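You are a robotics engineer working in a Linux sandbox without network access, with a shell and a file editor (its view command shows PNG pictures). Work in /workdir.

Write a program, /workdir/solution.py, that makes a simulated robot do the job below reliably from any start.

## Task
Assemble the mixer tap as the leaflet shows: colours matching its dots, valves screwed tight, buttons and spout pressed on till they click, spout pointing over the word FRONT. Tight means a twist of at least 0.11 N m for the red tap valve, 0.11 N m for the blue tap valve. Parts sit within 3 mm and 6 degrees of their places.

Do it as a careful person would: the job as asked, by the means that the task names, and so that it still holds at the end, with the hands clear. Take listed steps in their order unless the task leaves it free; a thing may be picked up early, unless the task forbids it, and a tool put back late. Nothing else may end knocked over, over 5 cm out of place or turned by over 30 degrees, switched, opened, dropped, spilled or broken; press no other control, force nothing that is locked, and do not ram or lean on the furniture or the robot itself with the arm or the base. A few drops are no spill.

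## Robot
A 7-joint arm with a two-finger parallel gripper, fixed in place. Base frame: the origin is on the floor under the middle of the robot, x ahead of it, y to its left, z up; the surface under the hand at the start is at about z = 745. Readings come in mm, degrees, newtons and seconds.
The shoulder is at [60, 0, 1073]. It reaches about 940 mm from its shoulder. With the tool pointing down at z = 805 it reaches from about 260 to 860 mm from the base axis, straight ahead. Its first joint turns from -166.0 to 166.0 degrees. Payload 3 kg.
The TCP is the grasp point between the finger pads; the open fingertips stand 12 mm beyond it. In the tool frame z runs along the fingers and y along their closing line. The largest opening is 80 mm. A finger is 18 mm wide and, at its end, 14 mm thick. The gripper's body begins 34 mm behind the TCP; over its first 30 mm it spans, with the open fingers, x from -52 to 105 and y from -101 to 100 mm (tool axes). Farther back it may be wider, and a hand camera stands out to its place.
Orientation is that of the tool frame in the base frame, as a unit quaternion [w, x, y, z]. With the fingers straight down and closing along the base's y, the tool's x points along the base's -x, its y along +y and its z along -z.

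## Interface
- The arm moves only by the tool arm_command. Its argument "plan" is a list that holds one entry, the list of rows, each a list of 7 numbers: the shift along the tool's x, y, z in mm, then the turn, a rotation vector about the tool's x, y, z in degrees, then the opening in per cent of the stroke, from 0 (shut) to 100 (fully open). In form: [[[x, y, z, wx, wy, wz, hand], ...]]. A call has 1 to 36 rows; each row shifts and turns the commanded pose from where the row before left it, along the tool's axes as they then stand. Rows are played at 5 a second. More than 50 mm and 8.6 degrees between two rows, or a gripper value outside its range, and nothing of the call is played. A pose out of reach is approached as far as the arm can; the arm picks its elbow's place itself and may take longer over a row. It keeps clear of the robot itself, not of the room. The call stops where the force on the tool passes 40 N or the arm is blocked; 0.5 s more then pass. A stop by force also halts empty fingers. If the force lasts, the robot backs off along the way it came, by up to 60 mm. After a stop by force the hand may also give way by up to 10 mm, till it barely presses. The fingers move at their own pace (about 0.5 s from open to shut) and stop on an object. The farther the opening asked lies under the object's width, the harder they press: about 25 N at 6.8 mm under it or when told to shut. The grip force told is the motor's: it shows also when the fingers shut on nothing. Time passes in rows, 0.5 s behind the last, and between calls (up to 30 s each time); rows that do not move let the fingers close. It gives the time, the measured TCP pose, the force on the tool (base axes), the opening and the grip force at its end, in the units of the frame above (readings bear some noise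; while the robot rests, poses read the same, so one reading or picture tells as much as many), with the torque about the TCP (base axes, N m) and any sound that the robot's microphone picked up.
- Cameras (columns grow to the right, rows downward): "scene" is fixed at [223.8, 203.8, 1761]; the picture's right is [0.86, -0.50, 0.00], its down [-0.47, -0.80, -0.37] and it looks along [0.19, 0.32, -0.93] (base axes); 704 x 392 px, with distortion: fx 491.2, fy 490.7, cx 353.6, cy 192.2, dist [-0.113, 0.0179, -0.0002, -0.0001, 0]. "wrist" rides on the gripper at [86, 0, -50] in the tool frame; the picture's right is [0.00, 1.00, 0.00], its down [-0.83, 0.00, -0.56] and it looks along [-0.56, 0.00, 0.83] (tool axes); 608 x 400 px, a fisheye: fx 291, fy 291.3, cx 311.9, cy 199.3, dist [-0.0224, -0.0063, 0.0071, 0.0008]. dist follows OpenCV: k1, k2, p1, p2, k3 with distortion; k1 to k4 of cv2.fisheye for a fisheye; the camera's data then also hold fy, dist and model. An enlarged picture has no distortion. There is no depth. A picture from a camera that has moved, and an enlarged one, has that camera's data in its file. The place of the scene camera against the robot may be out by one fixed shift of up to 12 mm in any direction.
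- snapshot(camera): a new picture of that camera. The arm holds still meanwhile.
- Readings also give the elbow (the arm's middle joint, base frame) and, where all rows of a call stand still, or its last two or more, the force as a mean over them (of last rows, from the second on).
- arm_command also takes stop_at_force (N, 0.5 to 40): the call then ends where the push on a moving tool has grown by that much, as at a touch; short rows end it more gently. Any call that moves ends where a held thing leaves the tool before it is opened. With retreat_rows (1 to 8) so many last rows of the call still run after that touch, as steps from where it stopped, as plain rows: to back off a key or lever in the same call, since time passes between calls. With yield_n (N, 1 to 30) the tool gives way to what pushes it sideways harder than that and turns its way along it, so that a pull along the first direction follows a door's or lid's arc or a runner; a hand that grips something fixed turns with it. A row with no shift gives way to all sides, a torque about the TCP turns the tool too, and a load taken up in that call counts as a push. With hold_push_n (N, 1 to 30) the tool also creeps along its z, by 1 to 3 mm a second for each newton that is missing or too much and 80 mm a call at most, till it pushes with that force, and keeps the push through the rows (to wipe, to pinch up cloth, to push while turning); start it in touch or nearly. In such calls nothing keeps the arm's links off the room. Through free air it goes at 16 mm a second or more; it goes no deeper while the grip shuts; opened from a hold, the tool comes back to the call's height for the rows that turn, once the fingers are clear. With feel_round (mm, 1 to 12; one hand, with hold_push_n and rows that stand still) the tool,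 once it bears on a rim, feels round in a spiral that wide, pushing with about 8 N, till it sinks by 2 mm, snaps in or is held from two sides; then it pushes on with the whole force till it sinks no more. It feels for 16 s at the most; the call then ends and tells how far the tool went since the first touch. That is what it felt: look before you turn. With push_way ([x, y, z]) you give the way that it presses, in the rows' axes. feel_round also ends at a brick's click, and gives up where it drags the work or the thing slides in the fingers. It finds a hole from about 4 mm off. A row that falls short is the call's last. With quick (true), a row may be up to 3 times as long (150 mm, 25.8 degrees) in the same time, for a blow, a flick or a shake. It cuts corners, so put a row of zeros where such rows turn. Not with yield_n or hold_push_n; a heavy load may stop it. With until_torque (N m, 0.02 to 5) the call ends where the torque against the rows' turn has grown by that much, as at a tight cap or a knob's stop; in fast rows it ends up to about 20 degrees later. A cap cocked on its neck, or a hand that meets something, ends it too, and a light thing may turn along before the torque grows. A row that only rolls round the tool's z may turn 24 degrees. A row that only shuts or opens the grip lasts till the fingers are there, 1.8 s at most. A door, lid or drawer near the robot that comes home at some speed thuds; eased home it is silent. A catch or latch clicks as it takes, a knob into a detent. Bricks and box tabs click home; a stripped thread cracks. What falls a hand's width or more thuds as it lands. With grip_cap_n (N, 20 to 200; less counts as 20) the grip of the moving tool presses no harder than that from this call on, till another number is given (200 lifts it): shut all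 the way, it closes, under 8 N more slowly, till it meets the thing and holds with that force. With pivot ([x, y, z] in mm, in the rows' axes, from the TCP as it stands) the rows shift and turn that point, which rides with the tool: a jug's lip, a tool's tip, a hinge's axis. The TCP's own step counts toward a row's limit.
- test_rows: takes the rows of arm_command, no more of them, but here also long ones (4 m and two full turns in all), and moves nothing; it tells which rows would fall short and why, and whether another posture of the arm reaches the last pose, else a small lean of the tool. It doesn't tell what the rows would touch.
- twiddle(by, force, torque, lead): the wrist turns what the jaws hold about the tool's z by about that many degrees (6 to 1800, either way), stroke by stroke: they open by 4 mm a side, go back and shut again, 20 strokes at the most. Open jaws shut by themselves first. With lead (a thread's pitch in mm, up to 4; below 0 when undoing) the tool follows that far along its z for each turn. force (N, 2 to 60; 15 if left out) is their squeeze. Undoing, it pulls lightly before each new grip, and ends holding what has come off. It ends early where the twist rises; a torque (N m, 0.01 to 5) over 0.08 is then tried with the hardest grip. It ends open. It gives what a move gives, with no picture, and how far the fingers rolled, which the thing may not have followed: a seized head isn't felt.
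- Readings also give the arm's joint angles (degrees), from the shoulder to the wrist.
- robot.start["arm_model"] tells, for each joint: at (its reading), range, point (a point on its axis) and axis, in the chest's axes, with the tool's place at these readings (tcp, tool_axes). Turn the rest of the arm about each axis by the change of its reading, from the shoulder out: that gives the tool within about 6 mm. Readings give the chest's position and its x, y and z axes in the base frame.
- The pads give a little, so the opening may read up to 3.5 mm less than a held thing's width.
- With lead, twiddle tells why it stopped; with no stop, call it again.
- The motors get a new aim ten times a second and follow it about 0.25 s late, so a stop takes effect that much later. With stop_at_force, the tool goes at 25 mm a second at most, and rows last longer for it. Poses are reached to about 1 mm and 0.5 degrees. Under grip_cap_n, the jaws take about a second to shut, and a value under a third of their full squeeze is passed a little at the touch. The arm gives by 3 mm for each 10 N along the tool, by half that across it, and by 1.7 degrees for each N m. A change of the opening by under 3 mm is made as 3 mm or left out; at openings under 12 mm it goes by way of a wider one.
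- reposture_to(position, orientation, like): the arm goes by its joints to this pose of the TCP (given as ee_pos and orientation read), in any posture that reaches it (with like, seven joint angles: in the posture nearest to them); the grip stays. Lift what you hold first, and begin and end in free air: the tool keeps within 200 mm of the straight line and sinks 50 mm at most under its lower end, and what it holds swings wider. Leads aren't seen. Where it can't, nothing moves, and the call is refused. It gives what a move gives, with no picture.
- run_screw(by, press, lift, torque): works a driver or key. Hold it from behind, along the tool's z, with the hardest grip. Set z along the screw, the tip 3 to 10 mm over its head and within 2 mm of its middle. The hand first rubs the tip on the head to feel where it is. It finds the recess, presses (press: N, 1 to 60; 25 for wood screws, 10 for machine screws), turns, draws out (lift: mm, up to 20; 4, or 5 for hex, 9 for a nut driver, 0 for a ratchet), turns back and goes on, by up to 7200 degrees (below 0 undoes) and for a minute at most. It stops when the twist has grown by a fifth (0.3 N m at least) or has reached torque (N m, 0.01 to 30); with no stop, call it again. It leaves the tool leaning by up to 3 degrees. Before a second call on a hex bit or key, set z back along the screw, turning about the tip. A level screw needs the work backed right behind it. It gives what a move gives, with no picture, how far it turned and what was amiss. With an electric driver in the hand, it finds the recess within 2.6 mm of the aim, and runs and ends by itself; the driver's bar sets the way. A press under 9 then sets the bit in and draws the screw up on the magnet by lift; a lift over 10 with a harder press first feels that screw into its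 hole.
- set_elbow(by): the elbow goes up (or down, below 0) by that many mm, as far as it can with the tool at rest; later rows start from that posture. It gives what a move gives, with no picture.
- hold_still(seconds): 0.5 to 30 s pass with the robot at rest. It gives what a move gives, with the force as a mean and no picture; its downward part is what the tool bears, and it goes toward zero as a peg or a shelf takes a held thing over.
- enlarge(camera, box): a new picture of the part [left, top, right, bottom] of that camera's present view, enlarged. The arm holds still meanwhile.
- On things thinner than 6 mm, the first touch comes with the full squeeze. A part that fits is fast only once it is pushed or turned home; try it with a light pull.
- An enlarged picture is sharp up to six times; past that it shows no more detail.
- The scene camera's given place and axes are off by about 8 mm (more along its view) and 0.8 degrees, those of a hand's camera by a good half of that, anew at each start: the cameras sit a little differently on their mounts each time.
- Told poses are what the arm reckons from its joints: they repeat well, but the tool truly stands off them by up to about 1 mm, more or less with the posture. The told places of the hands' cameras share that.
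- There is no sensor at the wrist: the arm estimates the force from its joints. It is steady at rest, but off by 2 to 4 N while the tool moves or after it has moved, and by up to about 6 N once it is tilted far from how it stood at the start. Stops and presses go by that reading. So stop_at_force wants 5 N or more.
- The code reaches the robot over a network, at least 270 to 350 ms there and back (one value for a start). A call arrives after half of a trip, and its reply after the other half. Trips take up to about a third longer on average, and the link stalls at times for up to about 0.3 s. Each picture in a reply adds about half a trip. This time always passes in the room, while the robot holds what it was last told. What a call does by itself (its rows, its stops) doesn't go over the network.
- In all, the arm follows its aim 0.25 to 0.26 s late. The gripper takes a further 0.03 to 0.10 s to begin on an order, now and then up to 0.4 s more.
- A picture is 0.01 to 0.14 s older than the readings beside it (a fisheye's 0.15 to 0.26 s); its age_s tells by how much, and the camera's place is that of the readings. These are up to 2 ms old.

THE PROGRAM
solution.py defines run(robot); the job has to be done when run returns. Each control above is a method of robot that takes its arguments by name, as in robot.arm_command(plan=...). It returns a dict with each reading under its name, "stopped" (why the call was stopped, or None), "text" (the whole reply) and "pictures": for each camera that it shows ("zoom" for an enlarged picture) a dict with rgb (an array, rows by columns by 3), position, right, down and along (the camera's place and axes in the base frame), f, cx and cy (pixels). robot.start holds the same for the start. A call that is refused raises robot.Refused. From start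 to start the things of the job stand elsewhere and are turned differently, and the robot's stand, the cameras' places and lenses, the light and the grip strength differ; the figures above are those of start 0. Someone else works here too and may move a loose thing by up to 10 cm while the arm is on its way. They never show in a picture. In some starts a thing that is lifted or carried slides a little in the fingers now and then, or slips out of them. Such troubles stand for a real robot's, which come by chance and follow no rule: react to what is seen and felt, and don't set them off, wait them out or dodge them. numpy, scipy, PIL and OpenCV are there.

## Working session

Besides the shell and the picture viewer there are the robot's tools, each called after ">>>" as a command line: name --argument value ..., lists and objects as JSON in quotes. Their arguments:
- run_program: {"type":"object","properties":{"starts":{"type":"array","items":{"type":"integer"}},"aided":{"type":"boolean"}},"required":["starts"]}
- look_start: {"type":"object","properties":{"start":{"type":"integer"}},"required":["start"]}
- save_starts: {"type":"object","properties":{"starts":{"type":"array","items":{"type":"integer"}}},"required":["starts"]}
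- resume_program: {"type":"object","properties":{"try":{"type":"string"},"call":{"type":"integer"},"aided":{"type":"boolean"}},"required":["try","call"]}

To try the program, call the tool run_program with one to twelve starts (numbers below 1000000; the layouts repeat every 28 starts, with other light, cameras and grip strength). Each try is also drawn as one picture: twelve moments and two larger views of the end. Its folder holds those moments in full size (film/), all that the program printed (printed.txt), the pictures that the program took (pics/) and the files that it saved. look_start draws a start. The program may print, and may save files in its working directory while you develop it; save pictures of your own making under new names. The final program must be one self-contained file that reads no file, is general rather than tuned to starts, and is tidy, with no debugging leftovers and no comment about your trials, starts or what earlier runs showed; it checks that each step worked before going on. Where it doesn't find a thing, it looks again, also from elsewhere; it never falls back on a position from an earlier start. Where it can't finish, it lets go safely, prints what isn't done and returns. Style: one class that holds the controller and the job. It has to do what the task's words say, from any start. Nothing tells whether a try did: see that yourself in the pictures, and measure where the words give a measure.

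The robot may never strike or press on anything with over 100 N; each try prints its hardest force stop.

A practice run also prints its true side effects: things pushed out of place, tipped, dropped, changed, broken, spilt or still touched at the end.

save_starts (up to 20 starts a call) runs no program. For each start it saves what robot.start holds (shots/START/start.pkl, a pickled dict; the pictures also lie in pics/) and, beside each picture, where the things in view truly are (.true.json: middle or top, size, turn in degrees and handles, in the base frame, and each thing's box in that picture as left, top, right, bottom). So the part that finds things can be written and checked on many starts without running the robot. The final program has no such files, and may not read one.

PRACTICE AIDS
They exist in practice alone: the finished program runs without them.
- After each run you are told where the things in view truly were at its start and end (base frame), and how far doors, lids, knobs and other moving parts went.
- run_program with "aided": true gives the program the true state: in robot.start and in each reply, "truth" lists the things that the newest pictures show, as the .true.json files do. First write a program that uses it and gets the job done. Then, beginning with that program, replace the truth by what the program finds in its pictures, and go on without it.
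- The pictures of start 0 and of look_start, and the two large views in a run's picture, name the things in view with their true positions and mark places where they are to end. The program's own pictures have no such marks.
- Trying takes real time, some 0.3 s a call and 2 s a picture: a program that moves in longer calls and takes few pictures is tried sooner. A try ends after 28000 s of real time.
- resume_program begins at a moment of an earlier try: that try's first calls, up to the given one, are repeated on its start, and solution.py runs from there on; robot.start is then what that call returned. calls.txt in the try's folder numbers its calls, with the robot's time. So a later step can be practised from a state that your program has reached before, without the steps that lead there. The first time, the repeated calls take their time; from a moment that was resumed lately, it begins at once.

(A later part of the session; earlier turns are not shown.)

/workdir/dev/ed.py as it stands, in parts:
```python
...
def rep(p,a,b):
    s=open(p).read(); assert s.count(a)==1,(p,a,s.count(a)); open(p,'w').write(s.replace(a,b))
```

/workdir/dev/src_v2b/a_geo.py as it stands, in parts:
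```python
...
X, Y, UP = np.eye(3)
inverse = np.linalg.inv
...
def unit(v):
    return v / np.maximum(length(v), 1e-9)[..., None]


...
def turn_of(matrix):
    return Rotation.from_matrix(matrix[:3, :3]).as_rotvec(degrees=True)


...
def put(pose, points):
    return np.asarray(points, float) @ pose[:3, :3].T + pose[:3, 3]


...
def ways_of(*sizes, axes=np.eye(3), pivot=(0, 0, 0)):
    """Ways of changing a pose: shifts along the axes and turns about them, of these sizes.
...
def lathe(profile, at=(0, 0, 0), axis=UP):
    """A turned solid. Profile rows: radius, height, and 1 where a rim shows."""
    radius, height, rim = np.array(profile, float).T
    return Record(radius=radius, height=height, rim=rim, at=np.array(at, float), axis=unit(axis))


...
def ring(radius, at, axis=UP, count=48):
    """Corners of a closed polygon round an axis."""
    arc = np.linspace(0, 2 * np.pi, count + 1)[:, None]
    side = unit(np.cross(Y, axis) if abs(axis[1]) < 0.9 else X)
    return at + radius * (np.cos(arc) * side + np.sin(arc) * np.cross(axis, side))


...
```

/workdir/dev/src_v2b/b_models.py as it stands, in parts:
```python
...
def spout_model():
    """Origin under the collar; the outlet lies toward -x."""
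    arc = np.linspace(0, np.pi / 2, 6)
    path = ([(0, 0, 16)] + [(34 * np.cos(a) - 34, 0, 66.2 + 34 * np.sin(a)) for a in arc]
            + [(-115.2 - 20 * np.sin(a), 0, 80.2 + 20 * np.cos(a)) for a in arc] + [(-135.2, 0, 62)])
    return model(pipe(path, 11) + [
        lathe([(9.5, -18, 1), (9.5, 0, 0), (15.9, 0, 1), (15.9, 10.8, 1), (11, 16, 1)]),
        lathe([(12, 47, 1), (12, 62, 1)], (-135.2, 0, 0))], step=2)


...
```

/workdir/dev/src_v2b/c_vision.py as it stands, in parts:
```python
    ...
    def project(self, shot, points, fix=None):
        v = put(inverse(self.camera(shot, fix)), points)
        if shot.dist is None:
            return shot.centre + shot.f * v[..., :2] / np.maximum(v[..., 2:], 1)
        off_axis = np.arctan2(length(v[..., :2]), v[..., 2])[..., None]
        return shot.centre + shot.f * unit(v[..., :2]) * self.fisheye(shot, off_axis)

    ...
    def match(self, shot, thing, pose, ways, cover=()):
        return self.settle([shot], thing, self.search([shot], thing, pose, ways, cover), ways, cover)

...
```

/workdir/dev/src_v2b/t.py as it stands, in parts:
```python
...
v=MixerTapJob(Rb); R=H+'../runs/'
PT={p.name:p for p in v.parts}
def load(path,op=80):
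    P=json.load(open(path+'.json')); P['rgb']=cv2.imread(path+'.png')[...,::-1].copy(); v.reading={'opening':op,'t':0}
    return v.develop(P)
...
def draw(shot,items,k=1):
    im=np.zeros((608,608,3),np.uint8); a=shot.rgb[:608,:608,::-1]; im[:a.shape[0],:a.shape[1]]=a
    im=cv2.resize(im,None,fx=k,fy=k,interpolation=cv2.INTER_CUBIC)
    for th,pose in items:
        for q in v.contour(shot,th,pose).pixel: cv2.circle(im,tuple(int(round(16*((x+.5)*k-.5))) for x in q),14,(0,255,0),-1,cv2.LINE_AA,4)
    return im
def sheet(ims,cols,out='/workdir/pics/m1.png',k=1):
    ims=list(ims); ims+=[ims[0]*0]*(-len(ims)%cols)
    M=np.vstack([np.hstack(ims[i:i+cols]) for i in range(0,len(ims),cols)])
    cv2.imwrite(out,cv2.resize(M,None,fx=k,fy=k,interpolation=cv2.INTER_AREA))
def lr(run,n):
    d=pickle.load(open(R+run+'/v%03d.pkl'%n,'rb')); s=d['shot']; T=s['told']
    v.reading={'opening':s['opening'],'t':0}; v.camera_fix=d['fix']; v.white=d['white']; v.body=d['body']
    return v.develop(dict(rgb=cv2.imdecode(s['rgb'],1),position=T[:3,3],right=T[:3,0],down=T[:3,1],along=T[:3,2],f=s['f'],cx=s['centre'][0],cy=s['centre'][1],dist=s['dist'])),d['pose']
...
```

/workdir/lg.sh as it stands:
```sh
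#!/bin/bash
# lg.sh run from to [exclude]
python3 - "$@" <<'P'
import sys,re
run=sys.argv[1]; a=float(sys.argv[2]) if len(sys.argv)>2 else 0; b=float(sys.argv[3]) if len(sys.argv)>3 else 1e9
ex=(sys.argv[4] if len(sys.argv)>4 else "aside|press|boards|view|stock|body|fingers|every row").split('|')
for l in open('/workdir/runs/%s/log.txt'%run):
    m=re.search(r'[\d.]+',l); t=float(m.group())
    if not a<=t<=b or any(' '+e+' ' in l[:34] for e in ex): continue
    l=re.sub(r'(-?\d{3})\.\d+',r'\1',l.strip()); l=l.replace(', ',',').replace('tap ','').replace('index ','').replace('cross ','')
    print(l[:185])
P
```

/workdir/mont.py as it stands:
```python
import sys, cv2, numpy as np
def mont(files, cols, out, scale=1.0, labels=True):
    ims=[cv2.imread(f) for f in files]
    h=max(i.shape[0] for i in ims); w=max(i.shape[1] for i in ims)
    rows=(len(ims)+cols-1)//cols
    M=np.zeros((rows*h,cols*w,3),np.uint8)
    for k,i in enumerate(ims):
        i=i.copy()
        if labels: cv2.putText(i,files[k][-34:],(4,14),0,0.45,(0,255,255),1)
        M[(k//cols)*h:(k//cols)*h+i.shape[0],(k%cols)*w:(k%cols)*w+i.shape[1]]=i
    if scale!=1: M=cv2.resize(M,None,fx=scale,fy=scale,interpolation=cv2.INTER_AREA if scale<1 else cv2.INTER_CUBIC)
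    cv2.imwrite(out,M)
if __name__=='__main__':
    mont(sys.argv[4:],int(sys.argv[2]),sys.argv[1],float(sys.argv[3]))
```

```bash
cd /workdir; ./lg.sh 025_start7 60 1200 "aside|press|boards|view|stock|body|fingers|every row|scan|around|test" | cut -c1-170 | head -120
```

```text
62.7 width 21.1 lean 0.0 yaw -0.07
65.0 DROP spout 10 19 [655,313,1026]
69.7 TROUBLE the spout slipped out of the fingers
78.8 changes [[48.11,[792,327]],[38.23,[741,349]],[29.93,[643,311]],[24.84,[611,224]],[26.31,[746,222]],[20.37,[571,247]],[25.67,[855,255]],[19.77,[875,339]]]
78.8 truth [[[638,281,783],-57.0,64]]
118 stray [612,349,762] [0.13,0.03,0.99] 0.3 True True v014 <spout [638,281,783] y-57.0 t64>
118 stray [686,311,719] [0.66,0.67,0.34] 0.28 False False v015 <spout [638,281,783] y-57.0 t64>
118 stray [626,320,760] [-0.0,0.05,1.0] 0.27 False False v016 <spout [638,281,783] y-57.0 t64>
118 stray [697,324,740] [0.74,0.67,0.08] 0.25 False False v017 <spout [638,281,783] y-57.0 t64>
118 stray [687,325,771] [0.71,0.7,0.0] 0.24 True False v018 <spout [638,281,783] y-57.0 t64>
118 stray [684,324,764] [0.76,0.55,0.36] 0.23 True False v019 <spout [638,281,783] y-57.0 t64>
165 stray [702,331,789] [-0.89,0.13,0.44] 0.43 False False v021 <spout [638,281,783] y-57.0 t64>
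165 stray [702,330,788] [-0.89,0.14,0.43] 0.43 True False v022 <spout [638,281,783] y-57.0 t64>
182 near [-1.01,0.18,-0.36] 0.47 v023 <spout [638,281,783] y-57.0 t64>
182 both [701,331,788] 69.85 [-0.89,0.14,0.43] 0.43
188 width 21.6 lean 0.0 yaw -53.87
192 lay down [431,296,745] 64.85
245 stray [501,340,759] [-0.93,0.36,-0.05] 0.48 True False v025 <body [537,403,780] y-45.0 t0>
273 near [0.06,-0.56,1.56] 0.41 v026 <body [537,403,780] y-45.0 t0>
273 both [501,339,761] 68.51 [-0.93,0.36,-0.07] 0.45
279 width 21.3 lean 0.0 yaw 23.4
282 lay down [431,296,745] 93.9
338 stray [487,352,760] [-0.98,0.19,-0.06] 0.47 True False v028 <body [537,403,780] y-45.0 t0>
362 near [-0.11,-0.23,0.05] 0.52 v029 <body [537,403,780] y-45.0 t0>
362 both [487,352,760] 79.07 [-0.98,0.19,-0.06] 0.5
368 width 21.6 lean 49.0 yaw -56.0
385 held [23.93,0.81,44.33] was [29.07,0.0,38.21] [5.69,0.86,-1.64] 0.35 v030 <body [537,403,780] y-45.0 t0>
387 held [23.71,0.87,44.68] was [23.93,0.81,44.33] [0.07,0.54,-0.82] 0.36 v031 <body [537,403,780] y-45.0 t0>
395 lower 16.96 [0.4,-0.8,2.0]
398 lower 17.05 [-1.4,-0.6,2.4]
415 felt None ['the tool went since the first touch: [2.8,-1.2,-0.1]','chest position: [-0.1,-0.0,1072]','chest axes: [[1.0,0.0,0.0001],[0.0,1.0,0.0],[-0.0001,0.0,1.0]]']
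415 lower 16.8 [1.5,1.8,5.0]
421 held [22.82,0.82,45.31] was [23.71,0.87,44.68] [1.85,0.03,-0.65] 0.35 v032 <body [537,403,780] y-45.0 t0>
429 lower 17.17 [-1.0,-1.0,2.2]
432 lower 17.19 [-0.2,-1.6,1.7]
449 felt None ['the tool went since the first touch: [1.2,-3.0,-0.1]','chest position: [-0.1,-0.1,1072]','chest axes: [[1.0,0.0,0.0001],[0.0,1.0,0.0001],[-0.0001,-0.0001,
449 lower 17.01 [3.5,2.3,6.1]
455 held [22.15,0.95,45.86] was [22.82,0.82,45.31] [1.14,0.26,-0.58] 0.4 v033 <body [537,403,780] y-45.0 t0>
462 lower 16.98 [0.9,-0.6,0.8]
465 lower 16.86 [-0.3,-0.7,1.8]
483 felt None ['the tool went since the first touch: [0.1,3.9,0.2]','chest position: [-0.1,-0.1,1072]','chest axes: [[1.0,0.0,0.0001],[0.0,1.0,0.0001],[-0.0001,-0.0001,1.
483 lower 17.15 [-1.3,-1.7,4.8]
487 held [21.95,0.95,45.89] was [22.15,0.95,45.86] [0.64,-0.04,-0.47] 0.42 v034 <body [537,403,780] y-45.0 t0>
495 lower 16.59 [0.9,-0.4,0.0]
498 lower 16.59 [0.1,-0.6,1.9]
515 felt None ['the tool went since the first touch: [2.7,0.1,-0.3]','chest position: [0.0,-0.1,1072]','chest axes: [[1.0,0.0,0.0],[0.0,1.0,0.0001],[0.0,-0.0001,1.0]]']
515 lower 16.51 [1.8,0.5,5.8]
518 TROUBLE the spout does not go on
518 lay down [431,296,745] 93.43
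580 stray [489,350,761] [-0.98,0.16,-0.06] 0.46 True False v036 <body [537,403,780] y-45.0 t0>
603 near [-0.23,-0.27,-0.63] 0.51 v037 <body [537,403,780] y-45.0 t0>
603 both [489,350,761] 80.47 [-0.98,0.16,-0.07] 0.49
609 width 21.6 lean 49.0 yaw -54.6
626 held [22.96,1.54,45.2] was [29.3,0.0,37.99] [5.66,2.37,-1.45] 0.35 v038 <body [537,403,780] y-45.0 t0>
629 held [22.82,1.69,45.18] was [22.96,1.54,45.2] [0.29,-0.09,-1.07] 0.35 v039 <body [537,403,780] y-45.0 t0>
636 lower 17.19 [-2.0,0.2,2.4]
639 lower 17.3 [0.0,-0.5,2.8]
656 felt None ['the tool went since the first touch: [1.8,-2.7,-0.2]','chest position: [-0.1,-0.0,1072]','chest axes: [[1.0,0.0,0.0001],[0.0,1.0,0.0],[-0.0001,0.0,1.0]]']
656 lower 17.02 [2.0,2.6,7.1]
661 held [22.27,1.25,45.61] was [22.82,1.69,45.18] [1.35,-0.46,-0.12] 0.4 v040 <body [537,403,780] y-45.0 t0>
668 lower 16.99 [-0.6,-0.8,1.5]
671 lower 17.09 [-1.2,-1.2,2.8]
689 felt None ['the tool went since the first touch: [2.0,1.4,-0.1]','chest position: [-0.1,-0.1,1072]','chest axes: [[1.0,0.0,0.0001],[0.0,1.0,0.0001],[-0.0001,-0.0001,1
689 lower 17.04 [-2.5,0.4,6.1]
693 held [22.11,1.01,45.72] was [22.27,1.25,45.61] [0.18,-0.18,0.24] 0.38 v041 <body [537,403,780] y-45.0 t0>
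700 lower 17.09 [-0.7,0.3,0.8]
703 lower 17.07 [-0.9,0.5,1.4]
720 felt None ['the tool went since the first touch: [0.4,3.3,0.1]','chest position: [-0.1,-0.0,1072]','chest axes: [[1.0,0.0,0.0001],[0.0,1.0,0.0],[-0.0001,0.0,1.0]]']
720 lower 17.26 [-0.9,0.7,5.1]
727 held [21.67,0.9,46.08] was [22.11,1.01,45.72] [0.73,-0.09,-0.16] 0.38 v042 <body [537,403,780] y-45.0 t0>
734 lower 16.8 [-0.2,-1.1,2.7]
737 lower 16.9 [-0.5,-0.1,3.0]
755 felt None ['the tool went since the first touch: [1.2,2.7,0.0]','chest position: [-0.1,-0.0,1072]','chest axes: [[1.0,0.0,0.0001],[0.0,1.0,0.0],[-0.0001,0.0,1.0]]']
755 lower 16.96 [-2.8,0.3,3.7]
759 TROUBLE the spout does not go on
759 lay down [431,296,745] 93.82
821 stray [493,349,762] [-0.98,0.2,-0.08] 0.44 True False v044 <body [537,403,780] y-45.0 t0>
839 near [-0.02,-0.14,1.19] 0.54 v045 <body [537,403,780] y-45.0 t0>
839 both [493,349,763] 78.33 [-0.98,0.2,-0.08] 0.48
845 width 21.3 lean 0.0 yaw -146
848 lay down [431,296,745] 94.49
898 stray [491,352,761] [-0.98,0.19,-0.07] 0.43 True False v047 <body [537,403,780] y-45.0 t0>
920 near [-0.3,-0.28,1.82] 0.54 v048 <body [537,403,780] y-45.0 t0>
920 both [491,351,763] 78.83 [-0.98,0.19,-0.08] 0.48
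926 width 21.3 lean 0.0 yaw -146
929 lay down [431,296,745] 94.41
980 stray [491,352,762] [-0.98,0.19,-0.08] 0.44 True False v050 <body [537,403,780] y-45.0 t0>
999 near [-0.65,0.03,2.24] 0.54 v051 <body [537,403,780] y-45.0 t0>
999 both [491,351,764] 78.99 [-0.98,0.19,-0.09] 0.48
1005 width 21.1 lean 0.0 yaw -146
1009 lay down [431,296,745] 94.9
1058 stray [490,352,762] [-0.98,0.19,-0.07] 0.45 True False v053 <body [537,403,780] y-45.0 t0>
1079 near [-0.72,-0.39,0.76] 0.53 v054 <body [537,403,780] y-45.0 t0>
1079 both [490,352,762] 78.85 [-0.98,0.19,-0.08] 0.49
1085 width 21.6 lean 49.0 yaw -56.23
1102 held [29.72,-0.18,37.57] was [29.61,0.0,37.68] [0.62,0.56,-0.32] 0.37 v055 <body [537,403,780] y-45.0 t0>
1111 lower 0.84 [2.4,0.7,-0.9]
1128 target [0.18,-0.15,0.0] 0.41 v056 <body [537,403,780] y-45.0 t0>
1128 seat [0.08,0.07,-0.92] [-3.32,-1.21,-139] 0.54 v057 <body [537,403,780] y-45.0 t0> v058 <body [537,403,780] y-45.0 t0>
1135 near [-0.4,-0.38,-0.26] 0.52 v059 <body [537,403,780] y-45.0 t0>
1135 both [537,402,814] -93.91 [0.0,0.05,1.0] 0.52
1141 width 21.3 lean 0.0 yaw -139
1156 held [58.39,0.37,101] was [59.57,0.07,99.88] [-0.12,1.01,0.05] 0.49 v060 <body [537,403,780] y-45.0 t0>
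1156 target [-0.2,0.19,0.0] 0.61 v061 <body [537,403,780] y-45.0 t0>
1164 lower 0.74 [0.2,0.0,-0.9]
!! 1173 arm_command heard: snap [498,365,916] [-7.9,-10.8,21.7] 21.3
1182 target [0.01,-0.3,0.0] 0.56 v062 <body [537,403,780] y-45.0 t0>
1182 seat [0.01,0.15,-2.31] [0.08,-0.1,-0.49] 0.52 v063 <body [537,403,780] y-45.0 t0> v064 <body [537,403,780] y-45.0 t0>
1182 DONE spout 207 MB
```

View /workdir/runs/025_start7/film.png

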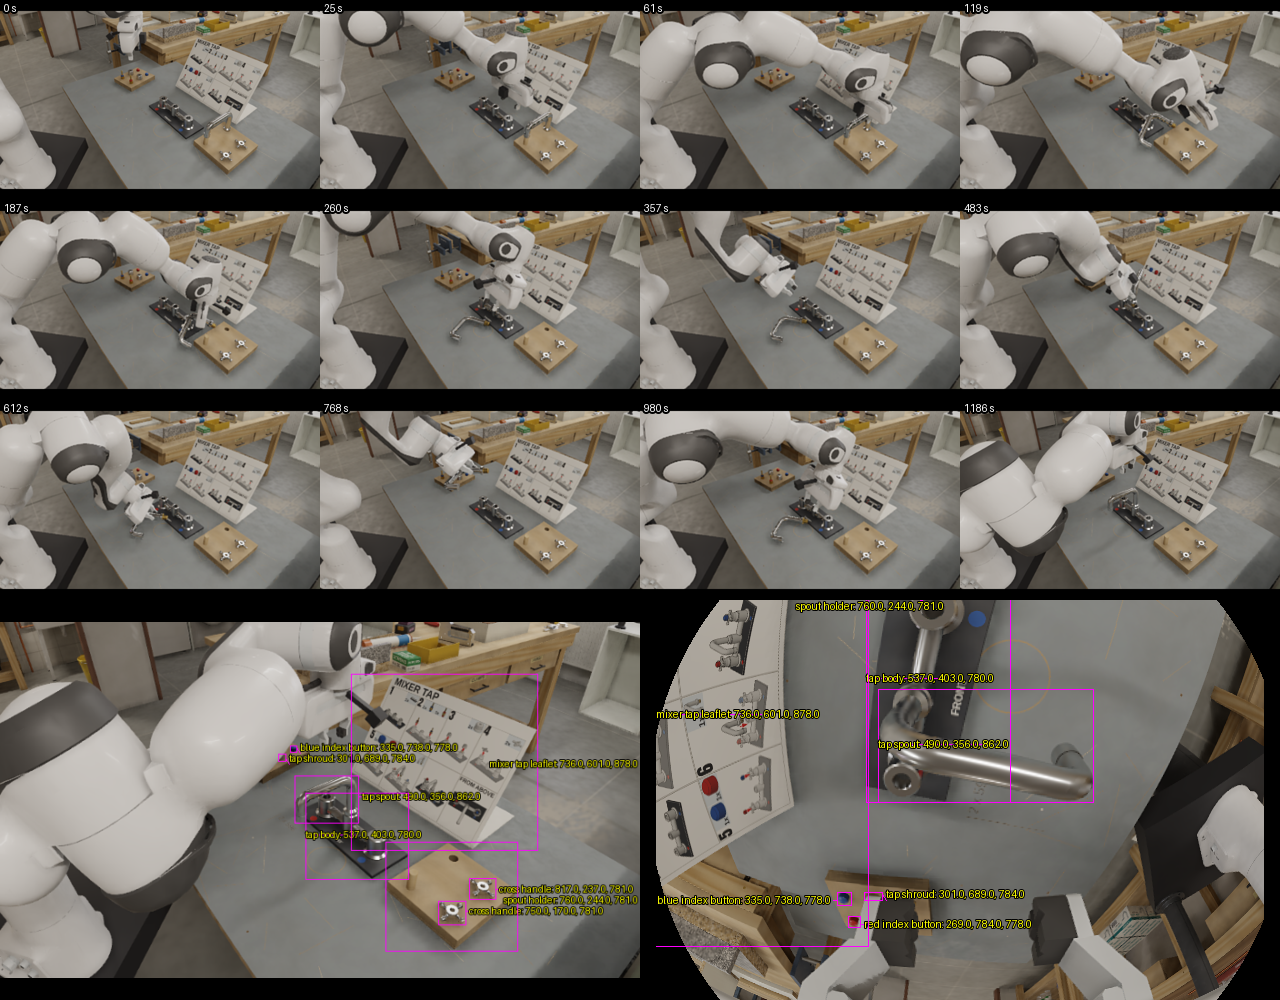

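```bash
cd /workdir && python3 mont.py pics/m1.png 3 0.6 runs/025_start7/v029.jpg runs/025_start7/v030.jpg runs/025_start7/v034.jpg runs/025_start7/v038.jpg runs/025_start7/v054.jpg runs/025_start7/v055.jpg; for s in 3 8 15; do echo == $s; ./lg.sh 025_start$s 55 1200 "aside|press|boards|view|stock|body|fingers|every row|scan|around|test|target|truth" | cut -c1-130 ; done
```

```text
== 3
56.9 near [-0.17,-0.32,0.0] 0.61 v011 <spout [759,314,819] y-45.0 t0>
56.9 both [806,360,771] 44.82 [0.0,0.0,1.0] 0.54
62.7 width 21.2 lean 0.0 yaw -0.02
64.9 DROP spout 6 19 [764,321,1025]
68.7 TROUBLE the spout slipped out of the fingers
94.8 near [4.8,2.83,0.0] 0.1 v014 <spout [747,259,779] y-24.0 t74>
94.8 TROUBLE the spout is not where it was seen
134 stray [795,324,787] [0.21,-0.94,0.28] 0.53 True False v016 <spout holder [796,279,781] y-45.0 t0>
156 near [-0.21,0.77,0.78] 0.51 v017 <spout holder [796,279,781] y-45.0 t0>
156 both [795,325,787] 18.7 [0.22,-0.94,0.27] 0.51
163 width 21.4 lean 10.0 yaw -122
166 lay down [466,332,745] 74.54
224 stray [511,262,762] [-0.99,0.09,-0.07] 0.48 True False v019 <spout [470,333,759] y-5.0 t93>
246 near [0.22,-0.3,-1.92] 0.59 v020 <spout [470,333,759] y-5.0 t93>
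246 both [511,262,761] -95.17 [-0.99,0.09,-0.06] 0.54
252 width 21.6 lean 49.0 yaw -50.03
268 held [28.14,0.17,39.48] was [29.07,0.0,38.21] [-1.73,0.47,-0.33] 0.42 v021 <body [573,438,780] y-45.0 t0>
276 lower 0.07 [4.3,1.1,0.9]
294 seat [-0.2,-1.31,-2.29] [0.1,-2.06,38.4] 0.54 v023 <body [573,438,780] y-45.0 t0> v024 <body [573,438,780] y-45.0 t0>
301 near [3.65,2.29,-0.97] 0.51 v025 <body [573,438,780] y-45.0 t0>
301 both [573,437,815] 83.04 [0.0,-0.05,1.0] 0.54
308 width 21.2 lean 0.0 yaw -141
319 held [-59.25,-0.53,100] was [-58.74,0.98,100] [-0.92,0.06,0.15] 0.54 v026 <body [573,438,780] y-45.0 t0>
328 lower 0.34 [1.1,-0.9,-1.0]
!! 337 arm_command heard: snap [534,400,916] [-2.1,-3.6,19.4] 21.2
350 seat [0.09,-0.03,-2.33] [-0.01,-0.04,-0.23] 0.58 v029 <body [573,438,780] y-45.0 t0> v030 <body [573,438,780] y-45.0 t0>
350 DONE spout 206 MB
== 8
56.9 near [-0.07,0.06,0.0] 0.51 v011 <spout [653,349,819] y-45.0 t0>
56.9 both [700,396,770] 44.98 [0.0,0.0,1.0] 0.47
63.1 width 21.2 lean 0.0 yaw 0.01
65.3 DROP spout 18 19 [429,435,1025]
71.4 TROUBLE the spout slipped out of the fingers
79.5 seat [-0.24,-0.19,1.93] [-0.63,-0.64,-4.67] 0.16 v013 <body [467,474,780] y-45.0 t0> v014 <body [467,474,780] y-45.0 t0>
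79.5 seat [-3.79,-2.61,-3.24] [6.13,2.89,3.89] 0.17 v015 <body [467,474,780] y-45.0 t0> v016 <body [467,474,780] y-45.0 t0>
88.3 changes [[37.73,[335,551]],[22.36,[289,493]],[38.41,[720,398]],[25.09,[670,298]],[12.61,[619,454]],[22.67,[791,415]],[21.25,[
129 stray [350,576,760] [-0.82,-0.57,-0.05] 0.4 True False v019 <spout [348,494,759] y-146 t93>
149 near [-0.54,-0.39,1.34] 0.46 v020 <spout [348,494,759] y-146 t93>
149 both [349,575,761] 123 [-0.82,-0.55,-0.11] 0.43
156 width 21.6 lean 20.0 yaw -11.06
159 lay down [361,367,745] 96.28
213 stray [408,430,760] [-1.0,0.01,-0.06] 0.43 True False v022 <body [467,474,780] y-45.0 t0>
235 near [-0.49,-0.25,-0.34] 0.49 v023 <body [467,474,780] y-45.0 t0>
235 both [407,430,761] 89.19 [-1.0,0.01,-0.07] 0.46
241 width 21.7 lean 49.0 yaw -45.76
260 held [22.13,0.08,45.84] was [29.28,-0.0,38.01] [5.78,0.12,-1.79] 0.35 v024 <body [467,474,780] y-45.0 t0>
262 held [21.91,0.76,46.13] was [22.13,0.08,45.84] [-0.05,1.26,-1.9] 0.4 v025 <body [467,474,780] y-45.0 t0>
270 lower 17.68 [-1.1,1.7,-1.6]
273 lower 17.68 [-0.9,1.5,-1.5]
291 felt None ['the tool went since the first touch: [2.2,-1.6,-0.5]','chest position: [-0.0,0.0,1072]','chest axes: [[1.0,0.0,0.0
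291 lower 17.12 [1.2,5.3,2.2]
295 held [19.06,0.89,48.08] was [21.91,0.76,46.13] [4.89,0.45,-0.29] 0.38 v026 <body [467,474,780] y-45.0 t0>
297 held [18.87,0.91,48.38] was [19.06,0.89,48.08] [-0.1,0.13,0.48] 0.39 v027 <body [467,474,780] y-45.0 t0>
305 lower 17.06 [-2.1,0.8,-2.5]
308 lower 17.06 [-2.6,-0.1,-1.4]
326 felt None ['the tool went since the first touch: [0.1,2.5,-0.2]','chest position: [-0.1,-0.1,1072]','chest axes: [[1.0,0.0,0.0
326 lower 16.71 [-3.0,-1.8,2.8]
330 held [17.93,0.65,48.58] was [18.87,0.91,48.38] [1.18,-0.24,-0.05] 0.41 v028 <body [467,474,780] y-45.0 t0>
338 lower 17.14 [-1.9,0.7,-3.0]
341 lower 17.14 [-1.3,0.9,-2.8]
359 felt None ['the tool went since the first touch: [-2.5,-1.9,-0.5]','chest position: [-0.0,-0.1,1072]','chest axes: [[1.0,0.0,0
359 lower 16.37 [2.3,-0.7,2.1]
365 held [21.34,-0.14,44.6] was [17.93,0.65,48.58] [-1.1,-0.82,-1.27] 0.4 v029 <body [467,474,780] y-45.0 t0>
373 lower 1.31 [1.9,1.8,-2.8]
390 seat [0.07,-0.14,-0.41] [-3.91,-1.69,-143] 0.53 v031 <body [467,474,780] y-45.0 t0> v032 <body [467,474,780] y-45.0 t0>
397 near [-0.49,-0.21,-0.36] 0.5 v033 <body [467,474,780] y-45.0 t0>
397 both [467,473,815] -98.83 [0.01,0.06,1.0] 0.5
403 width 21.3 lean 0.0 yaw -143
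418 held [60.06,-1.9,100] was [60.04,-0.36,99.6] [1.09,0.04,-0.19] 0.46 v034 <body [467,474,780] y-45.0 t0>
427 lower 0.66 [-0.7,0.1,-2.1]
!! 435 arm_command heard: snap [428,434,915] [-8.7,-3.4,15.5] 21.3
444 seat [-0.06,0.04,-1.95] [0.03,-0.0,0.26] 0.52 v037 <body [467,474,780] y-45.0 t0> v038 <body [467,474,780] y-45.0 t0>
444 DONE spout 206 MB
== 15
62.1 near [0.19,-0.57,0.0] 0.47 v011 <spout [759,-365,819] y-90.0 t0>
62.1 both [824,-364,771] -0.05 [0.0,0.0,1.0] 0.4
68.2 width 21.4 lean 0.0 yaw 0.02
73.3 slid [-100,0.12,0.0] 100
109 near [-0.15,-0.13,0.0] 0.49 v015 <spout [663,-364,819] y-90.0 t0>
109 both [728,-363,771] 0.42 [0.0,0.0,1.0] 0.45
115 width 21.2 lean 0.0 yaw 0.49
120 slid [89.47,-0.11,0.0] 10.53
122 DROP spout 14 18 [671,-172,1025]
127 TROUBLE the spout slipped out of the fingers
135 seat [2.5,-0.37,-3.5] [-0.24,1.23,-0.67] 0.18 v017 <body [715,-145,780] y-90.0 t0> v018 <body [715,-145,780] y-90.0 t0>
135 seat [1.64,0.89,-10.7] [5.35,-2.29,0.19] 0.17 v019 <body [715,-145,780] y-90.0 t0> v020 <body [715,-145,780] y-90.0 t0>
144 changes [[53.36,[676,-74.78]],[50.94,[690,-320]],[52.11,[730,-324]],[53.96,[649,-370]],[61.36,[831,-378]],[41.4,[597,-330]],[4
185 stray [669,22.68,766] [0.16,-0.99,0.05] 0.47 True False v023 <spout [613,-37.0,763] y-11.0 t88>
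211 near [-0.35,-3.26,-2.77] 0.42 v024 <spout [613,-37.0,763] y-11.0 t88>
211 both [669,22.53,768] 9.58 [0.16,-0.99,0.03] 0.45
218 width 21.4 lean 0.0 yaw 99.49
221 lay down [564,-144,745] 88.23
!! 229 arm_command heard: thud [510,-165,934] [1.2,0.5,0.9] 0.0
!! 229 arm_command stopped in row 33: the held thing left the tool; the commanded pose is now the measured one [510,-165,934] [1.2
229 TROUBLE the spout slipped out of the fingers
236 changes [[52.94,[664,-182]],[35.51,[506,-264]],[41.71,[595,-330]],[51.68,[690,-320]],[54.5,[649,-370]],[22.1,[500,-224]],[52.8
276 stray [510,-250,761] [0.17,0.98,-0.09] 0.48 True False v027 <spout [585,-214,764] y-47.0 t94>
296 near [0.32,-0.33,-1.64] 0.53 v028 <spout [585,-214,764] y-47.0 t94>
296 both [511,-250,760] 170 [0.16,0.98,-0.06] 0.52
302 width 21.6 lean 49.0 yaw -99.3
317 held [20.26,1.3,45.84] was [27.71,-0.0,39.38] [-7.61,-1.25,4.07] 0.39 v029 <body [715,-145,780] y-90.0 t0>
319 held [20.26,1.24,45.88] was [20.26,1.3,45.84] [-0.41,0.17,0.58] 0.41 v030 <body [715,-145,780] y-90.0 t0>
326 lower 18.19 [-0.3,0.9,1.3]
330 lower 18.15 [0.1,0.0,-0.1]
347 felt None ['the tool went since the first touch: [0.7,1.8,-0.6]','chest position: [-0.2,-0.0,1073]','chest axes: [[1.0,0.0,0.0
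347 lower 17.51 [-3.6,-3.1,7.6]
351 held [18.35,0.9,46.57] was [20.26,1.24,45.88] [-2.0,0.4,2.7] 0.42 v031 <body [715,-145,780] y-90.0 t0>
354 held [18.1,0.93,46.82] was [18.35,0.9,46.57] [0.05,-0.08,-0.5] 0.4 v032 <body [715,-145,780] y-90.0 t0>
361 lower 17.92 [1.4,0.6,0.2]
365 lower 17.87 [1.0,0.4,0.6]
382 felt None ['the tool went since the first touch: [0.2,-2.3,-1.1]','chest position: [-0.1,0.1,1073]','chest axes: [[1.0,0.0,0.0
382 lower 16.81 [4.6,1.7,5.4]
388 held [23.6,-0.01,41.27] was [18.1,0.93,46.82] [5.13,0.82,2.38] 0.41 v033 <body [715,-145,780] y-90.0 t0>
390 held [24.03,-0.04,40.78] was [23.6,-0.01,41.27] [-0.04,0.01,0.28] 0.38 v034 <body [715,-145,780] y-90.0 t0>
398 lower 0.68 [2.2,0.2,-1.0]
415 seat [-0.09,-0.11,-0.17] [1.25,-2.55,41.78] 0.56 v036 <body [715,-145,780] y-90.0 t0> v037 <body [715,-145,780] y-90.0 t0>
427 near [0.22,-0.29,-4.71] 0.54 v038 <body [715,-145,780] y-90.0 t0>
427 both [714,-145,815] 41.54 [-0.04,-0.04,1.0] 0.49
433 width 21.4 lean 0.0 yaw 41.61
453 held [59.54,-0.43,101] was [59.54,-0.62,99.9] [0.02,0.42,-0.28] 0.46 v039 <body [715,-145,780] y-90.0 t0>
462 lower -0.04 [-0.3,0.5,-0.7]
!! 470 arm_command heard: snap [660,-145,916] [-8.7,1.3,20.0] 21.4
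479 seat [0.13,0.13,-2.08] [0.16,0.06,-0.2] 0.52 v042 <body [715,-145,780] y-90.0 t0> v043 <body [715,-145,780] y-90.0 t0>
479 DONE spout 207 MB
```

View /workdir/pics/m1.png

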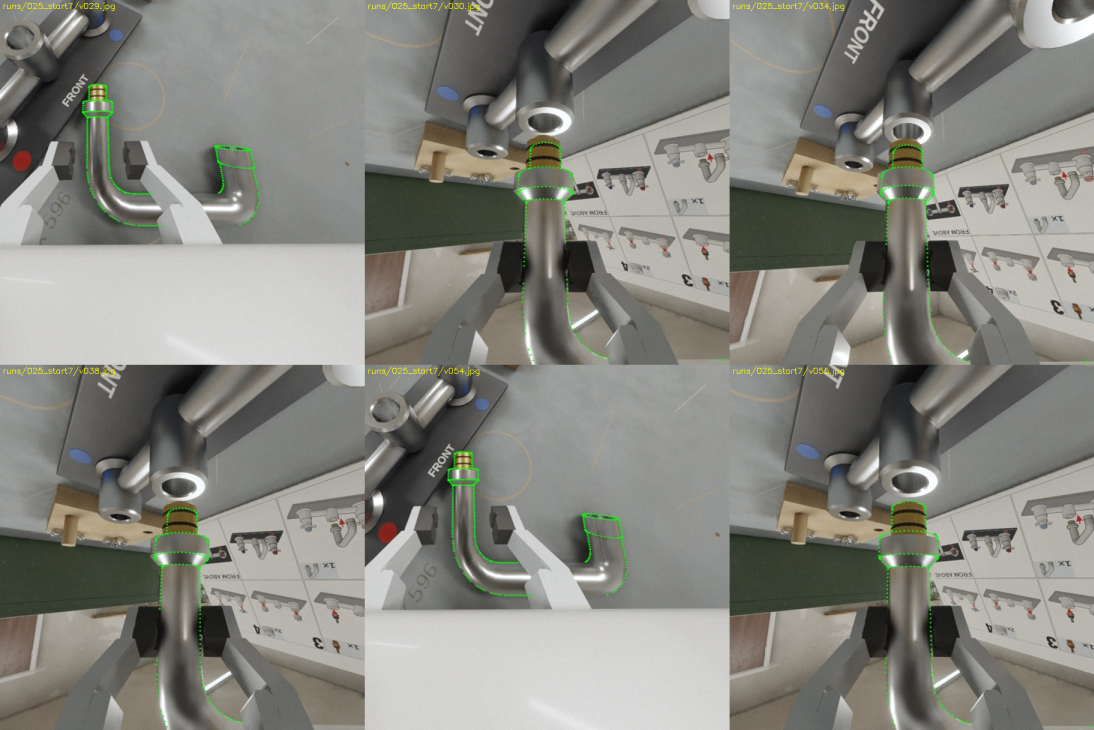

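```bash
cd /workdir && cat src/t.py && cat > /tmp/a.py <<'P'
exec(open('/workdir/src/t.py').read())
import pickle
ims=[]
for r,n,box in (("025_start7",29,(100,110,230,240)),("025_start7",55,(200,170,400,370)),("025_start3",21,(200,170,400,370)),("025_start3",26,None),("025_start3",20,None),("025_start8",34,None)):
    d=pickle.load(open(f'/workdir/runs/{r}/v{n:03d}.pkl','rb'))
    im=cv2.imdecode(d['shot']['rgb'],1)
    print(im.shape)
    if box: im=im[box[1]:box[3],box[0]:box[2]]
    ims.append(cv2.resize(im[...,::-1],(480,480),interpolation=cv2.INTER_CUBIC))
cv2.imwrite('/workdir/pics/m1.png',np.vstack([np.hstack(ims[:3]),np.hstack(ims[3:])]))
P
python3 /tmp/a.py
```

```text
import json,glob,time,pickle,sys,os
H='/workdir/src/'
exec(''.join(open(H+f+'.py').read() for f in 'a_geo b_models c_vision d_motion e_job y_debug'.split()))
np.set_printoptions(precision=2,suppress=True,linewidth=170)
class Rb: start=pickle.load(open(H+'../shots/12/start.pkl','rb'))
v=MixerTapJob(Rb); R=H+'../runs/'
PT={p.name:p for p in v.parts}
def load(path,op=80):
    P=json.load(open(path+'.json')); P['rgb']=cv2.imread(path+'.png')[...,::-1].copy(); v.reading={'opening':op,'t':0}
    return v.develop(P)
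def lv(run,n):
    d=pickle.load(open(glob.glob(R+'%03d_*'%run)[0]+'/v%03d.pkl'%n,'rb')); s=d['shot']; T=s['told']
    v.reading={'opening':s['opening'],'t':0}; v.camera_fix=d['fix']; v.white=d['white']; v.body=d['body']
    return v.develop(dict(rgb=cv2.imdecode(s['rgb'],1),position=T[:3,3],right=T[:3,0],down=T[:3,1],along=T[:3,2],f=s['f'],cx=s['centre'][0],cy=s['centre'][1],dist=s['dist'])),d['pose']
def draw(shot,items,k=1):
    im=np.zeros((608,608,3),np.uint8); a=shot.rgb[:608,:608,::-1]; im[:a.shape[0],:a.shape[1]]=a
    im=cv2.resize(im,None,fx=k,fy=k,interpolation=cv2.INTER_CUBIC)
    for th,pose in items:
        for q in v.contour(shot,th,pose).pixel: cv2.circle(im,tuple(int(round(16*((x+.5)*k-.5))) for x in q),14,(0,255,0),-1,cv2.LINE_AA,4)
    return im
def sheet(ims,cols,out='/workdir/pics/m1.png',k=1):
    ims=list(ims); ims+=[ims[0]*0]*(-len(ims)%cols)
    M=np.vstack([np.hstack(ims[i:i+cols]) for i in range(0,len(ims),cols)])
    cv2.imwrite(out,cv2.resize(M,None,fx=k,fy=k,interpolation=cv2.INTER_AREA))
def lr(run,n):
    d=pickle.load(open(R+run+'/v%03d.pkl'%n,'rb')); s=d['shot']; T=s['told']
    v.reading={'opening':s['opening'],'t':0}; v.camera_fix=d['fix']; v.white=d['white']; v.body=d['body']
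    return v.develop(dict(rgb=cv2.imdecode(s['rgb'],1),position=T[:3,3],right=T[:3,0],down=T[:3,1],along=T[:3,2],f=s['f'],cx=s['centre'][0],cy=s['centre'][1],dist=s['dist'])),d['pose']
def crop(shot,pt,mm,size=480):
    c=v.project(shot,pt); k=length(v.project(shot,pt+v.camera(shot)[:3,0])-c)
    s=size/(2*mm*k); M=np.array([[s,0,size/2-s*c[0]],[0,s,size/2-s*c[1]]])
    return cv2.warpAffine(shot.rgb[...,::-1],M,(size,size),flags=cv2.INTER_CUBIC)
(608, 608, 3)
(608, 608, 3)
(608, 608, 3)
(608, 608, 3)
(608, 608, 3)
(608, 608, 3)
```

View /workdir/pics/m1.png

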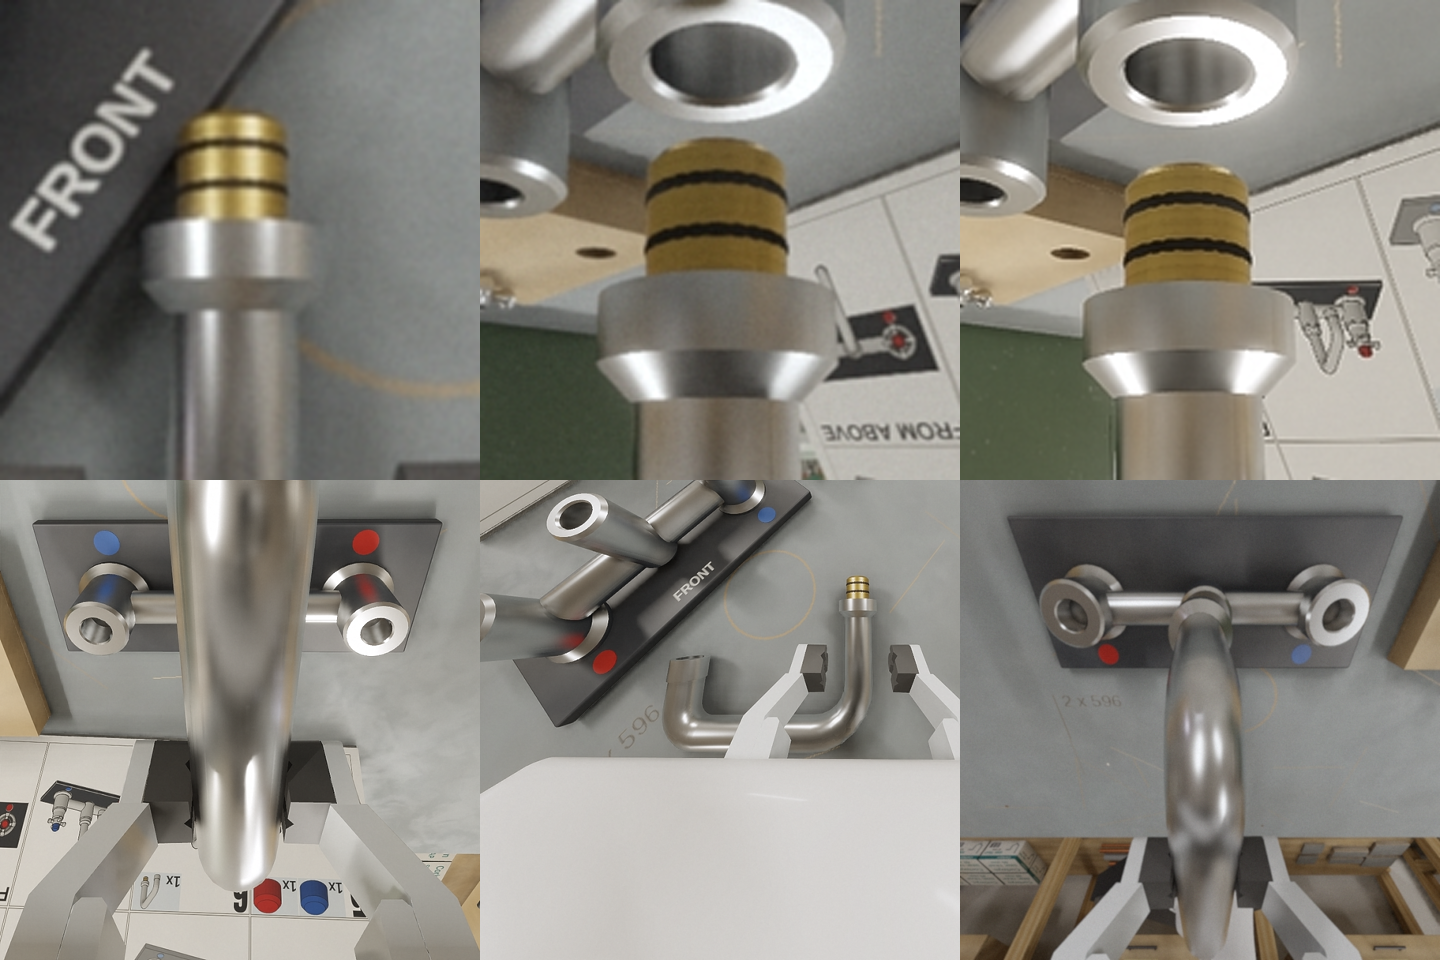

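```bash
cd /workdir && cat > /tmp/a.py <<'P'
exec(open('/workdir/src/t.py').read())
from scipy import ndimage as nd
for r,n in (("025_start7",29),("025_start7",54),("025_start7",55),("025_start3",21),("025_start3",20),("025_start8",23),("025_start15",28)):
    shot,pose=lr(r,n)
    eye=put(inverse(pose),v.eye(shot)); d=unit(eye*[1,1,0])
    zs=np.arange(-23,20,0.1)
    rad=np.interp(zs,[-30,-0.01,0,10.8,16,30],[9.5,9.5,15.9,15.9,11,11])
    pts=put(pose,rad[:,None]*d+zs[:,None]*UP)
    px=v.project(shot,pts)
    g=nd.map_coordinates(shot.rgb.astype(float).sum(2),[px[:,1],px[:,0]],order=1)
    gs=nd.gaussian_filter1d(g,2)
    mins=[round(zs[i],1) for i in range(5,len(zs)-5) if gs[i]==gs[max(0,i-20):i+20].min() and -17<zs[i]<-2]
    dg=np.abs(np.gradient(gs)); 
    ed=[round(zs[i],1) for i in range(5,len(zs)-5) if dg[i]==dg[max(0,i-6):i+6].max() and dg[i]>0.25*dg.max()]
    print(r,n,eye.round(),mins,ed)
P
python3 /tmp/a.py
```

```text
025_start7 29 [  -0. -136.   22.] [np.float64(-12.9), np.float64(-5.8)] [np.float64(-17.5), np.float64(-13.8), np.float64(-12.0), np.float64(-6.7), np.float64(-4.9)]
025_start7 54 [   1. -135.   17.] [np.float64(-12.7), np.float64(-5.7)] [np.float64(-21.7), np.float64(-18.6), np.float64(-17.4), np.float64(-13.6), np.float64(-12.0), np.float64(-6.6), np.float64(-4.8)]
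025_start7 55 [  1. -90.  22.] [np.float64(-12.4), np.float64(-5.2)] [np.float64(-22.4), np.float64(-20.2), np.float64(-18.1), np.float64(-13.6), np.float64(-11.7), np.float64(-6.4), np.float64(-4.5), np.float64(10.9)]
025_start3 21 [ -4. 101.  27.] [np.float64(-12.7), np.float64(-6.1), np.float64(-2.3)] [np.float64(-18.7), np.float64(-14.1), np.float64(-12.1), np.float64(-6.8), np.float64(-4.7), np.float64(0.0), np.float64(1.6), np.float64(10.9), np.float64(15.9)]
025_start3 20 [ -4. 150.  20.] [np.float64(-12.5), np.float64(-5.5)] [np.float64(-13.5), np.float64(-11.9), np.float64(-6.6), np.float64(-4.6), np.float64(10.6)]
025_start8 23 [   1. -143.   15.] [np.float64(-12.9), np.float64(-5.8)] [np.float64(-21.8), np.float64(-19.0), np.float64(-13.7), np.float64(-12.0), np.float64(-6.6), np.float64(-4.9), np.float64(10.2)]
025_start15 28 [-12. 155.  18.] [np.float64(-12.5), np.float64(-5.5)] [np.float64(-18.3), np.float64(-17.0), np.float64(-13.4), np.float64(-11.5), np.float64(-6.5), np.float64(-4.6)]
```

```bash
cd /workdir && cat dev/ed.py && cat > /tmp/e.py <<'P'
exec(open('/workdir/dev/ed.py').read())
rep(B,'''        lathe([(9.5, -18, 1), (9.5, 0, 0), (15.9, 0, 1), (15.9, 10.8, 1), (11, 16, 1)]),
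        lathe([(12, 47, 1), (12, 62, 1)], (-135.2, 0, 0))], step=2)''','''        lathe([(9.5, -18, 1), (9.5, 0, 0), (15.9, 0, 1), (15.9, 10.8, 1), (11, 16, 1)]),
        lathe([(12, 47, 1), (12, 62, 1)], (-135.2, 0, 0))],
        [ring(9.5, z * UP) for z in (-13.7, -11.9, -6.6, -4.8)], step=2)''')
P
python3 /tmp/e.py; cat > /tmp/a.py <<'P'
exec(open('/workdir/src/t.py').read())
part=PT['spout']
s0,p0=lr("025_start7",55); hold=inverse(s0.hand)@p0
ims=[]
for r,n in (("025_start7",30),("025_start7",34),("025_start7",38),("025_start7",42),("025_start7",55),("025_start8",24),("025_start8",28),("025_start8",29)):
    shot,pose=lr(r,n)
    expected=shot.hand@hold
    out=[]
    for wide in (1,3):
        ways = ways_of(2 * wide, 1, 2.5 * wide, wide, 2 * wide, 1, axes=shot.hand, pivot=(shot.hand - expected)[:3, 3])
        for k in range(2):
            p,s=v.match(shot,part.model,expected,ways)
            out.append(((inverse(shot.hand)@p)[:3,3].round(1),turn_of(inverse(expected)@p).round(1),round(s,2)))
    print(r,n,*out,sep='\n   ')
    ims.append(draw(shot,[(part.model,p)]))
sheet(ims,4,k=0.6)
P
python3 /tmp/a.py
```

```text
G,B,V,M,J=['/workdir/src/%s.py'%n for n in 'a_geo b_models c_vision d_motion e_job'.split()]
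def sub(p,a,b,new):
    s=open(p).read(); i=s.index(a); j=s.index(b,i) if b else len(s)
    open(p,'w').write(s[:i]+new+s[j:])
def rep(p,a,b):
    s=open(p).read(); assert s.count(a)==1,(p,a,s.count(a)); open(p,'w').write(s.replace(a,b))
025_start7
   30
   (array([30.1, -0.2, 38.6]), array([ 1. , -0.4, -0.1]), np.float64(0.43))
   (array([30. , -0.2, 38.6]), array([ 0.9, -0.2, -0.1]), np.float64(0.44))
   (array([30.1, -0.2, 38.5]), array([ 1. , -0.4, -0.2]), np.float64(0.43))
   (array([30. , -0.2, 38.6]), array([ 0.9, -0.2, -0.2]), np.float64(0.44))
025_start7
   34
   (array([28. , -0.3, 40.4]), array([ 4.3, -0.4,  0.1]), np.float64(0.47))
   (array([28. , -0.3, 40.2]), array([ 4.5, -0.3, -1.5]), np.float64(0.48))
   (array([28. , -0.3, 40.2]), array([ 4.5, -0.3, -1.6]), np.float64(0.48))
   (array([28. , -0.3, 40.2]), array([ 4.5, -0.3, -1.5]), np.float64(0.48))
025_start7
   38
   (array([29.4,  0.4, 39. ]), array([ 0.5,  0.7, -0.3]), np.float64(0.44))
   (array([29.4,  0.4, 39. ]), array([ 0.5,  0.7, -0.3]), np.float64(0.44))
   (array([29.4,  0.4, 39. ]), array([ 0.5,  0.7, -0.3]), np.float64(0.44))
   (array([29.4,  0.4, 39. ]), array([ 0.5,  0.7, -0.3]), np.float64(0.44))
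025_start7
   42
   (array([28. , -0.1, 40.2]), array([ 2.7, -0.1, -0.4]), np.float64(0.45))
   (array([28. , -0.1, 40.2]), array([ 2.7, -0.1, -0.4]), np.float64(0.45))
   (array([28. , -0.1, 40.2]), array([ 2.7, -0.1, -0.4]), np.float64(0.45))
   (array([28. , -0.1, 40.2]), array([ 2.7, -0.1, -0.4]), np.float64(0.45))
025_start7
   55
   (array([29.6, -0.1, 37.6]), array([ 0. ,  0. , -0.1]), np.float64(0.46))
   (array([29.6, -0.1, 37.6]), array([ 0. ,  0. , -0.1]), np.float64(0.46))
   (array([29.6, -0.2, 37.6]), array([0. , 0. , 0.2]), np.float64(0.46))
   (array([29.6, -0.1, 37.6]), array([ 0. ,  0. , -0.1]), np.float64(0.46))
025_start8
   24
   (array([29.1, -0.3, 39.7]), array([-0. ,  0.1, -1.6]), np.float64(0.44))
   (array([29.1, -0.3, 39.7]), array([-0.1,  0.1, -1.6]), np.float64(0.44))
   (array([29.1, -0.3, 39.7]), array([-0.1,  0.1, -1.5]), np.float64(0.44))
   (array([29.1, -0.3, 39.7]), array([-0. ,  0.1, -1.7]), np.float64(0.44))
025_start8
   28
   (array([24.9, -0.5, 42.4]), array([ 5.2, -0.4, -0.5]), np.float64(0.43))
   (array([24.8, -0.5, 42.5]), array([ 5.9, -0.4, -1.1]), np.float64(0.45))
   (array([24.9, -0.5, 42.4]), array([ 6.1, -0.4, -1.4]), np.float64(0.44))
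   (array([24.9, -0.5, 42.4]), array([ 6.1, -0.4, -1.4]), np.float64(0.44))
025_start8
   29
   (array([22.1, -0.1, 44. ]), array([8.7, 0.1, 0.6]), np.float64(0.46))
   (array([22.3, -0.1, 43.9]), array([ 7.9,  0.2, -0.3]), np.float64(0.44))
   (array([22.1, -0.1, 44. ]), array([ 9.7,  0.2, -2.4]), np.float64(0.48))
   (array([22. , -0.1, 44.2]), array([ 9.6, -0. ,  0.3]), np.float64(0.48))
```

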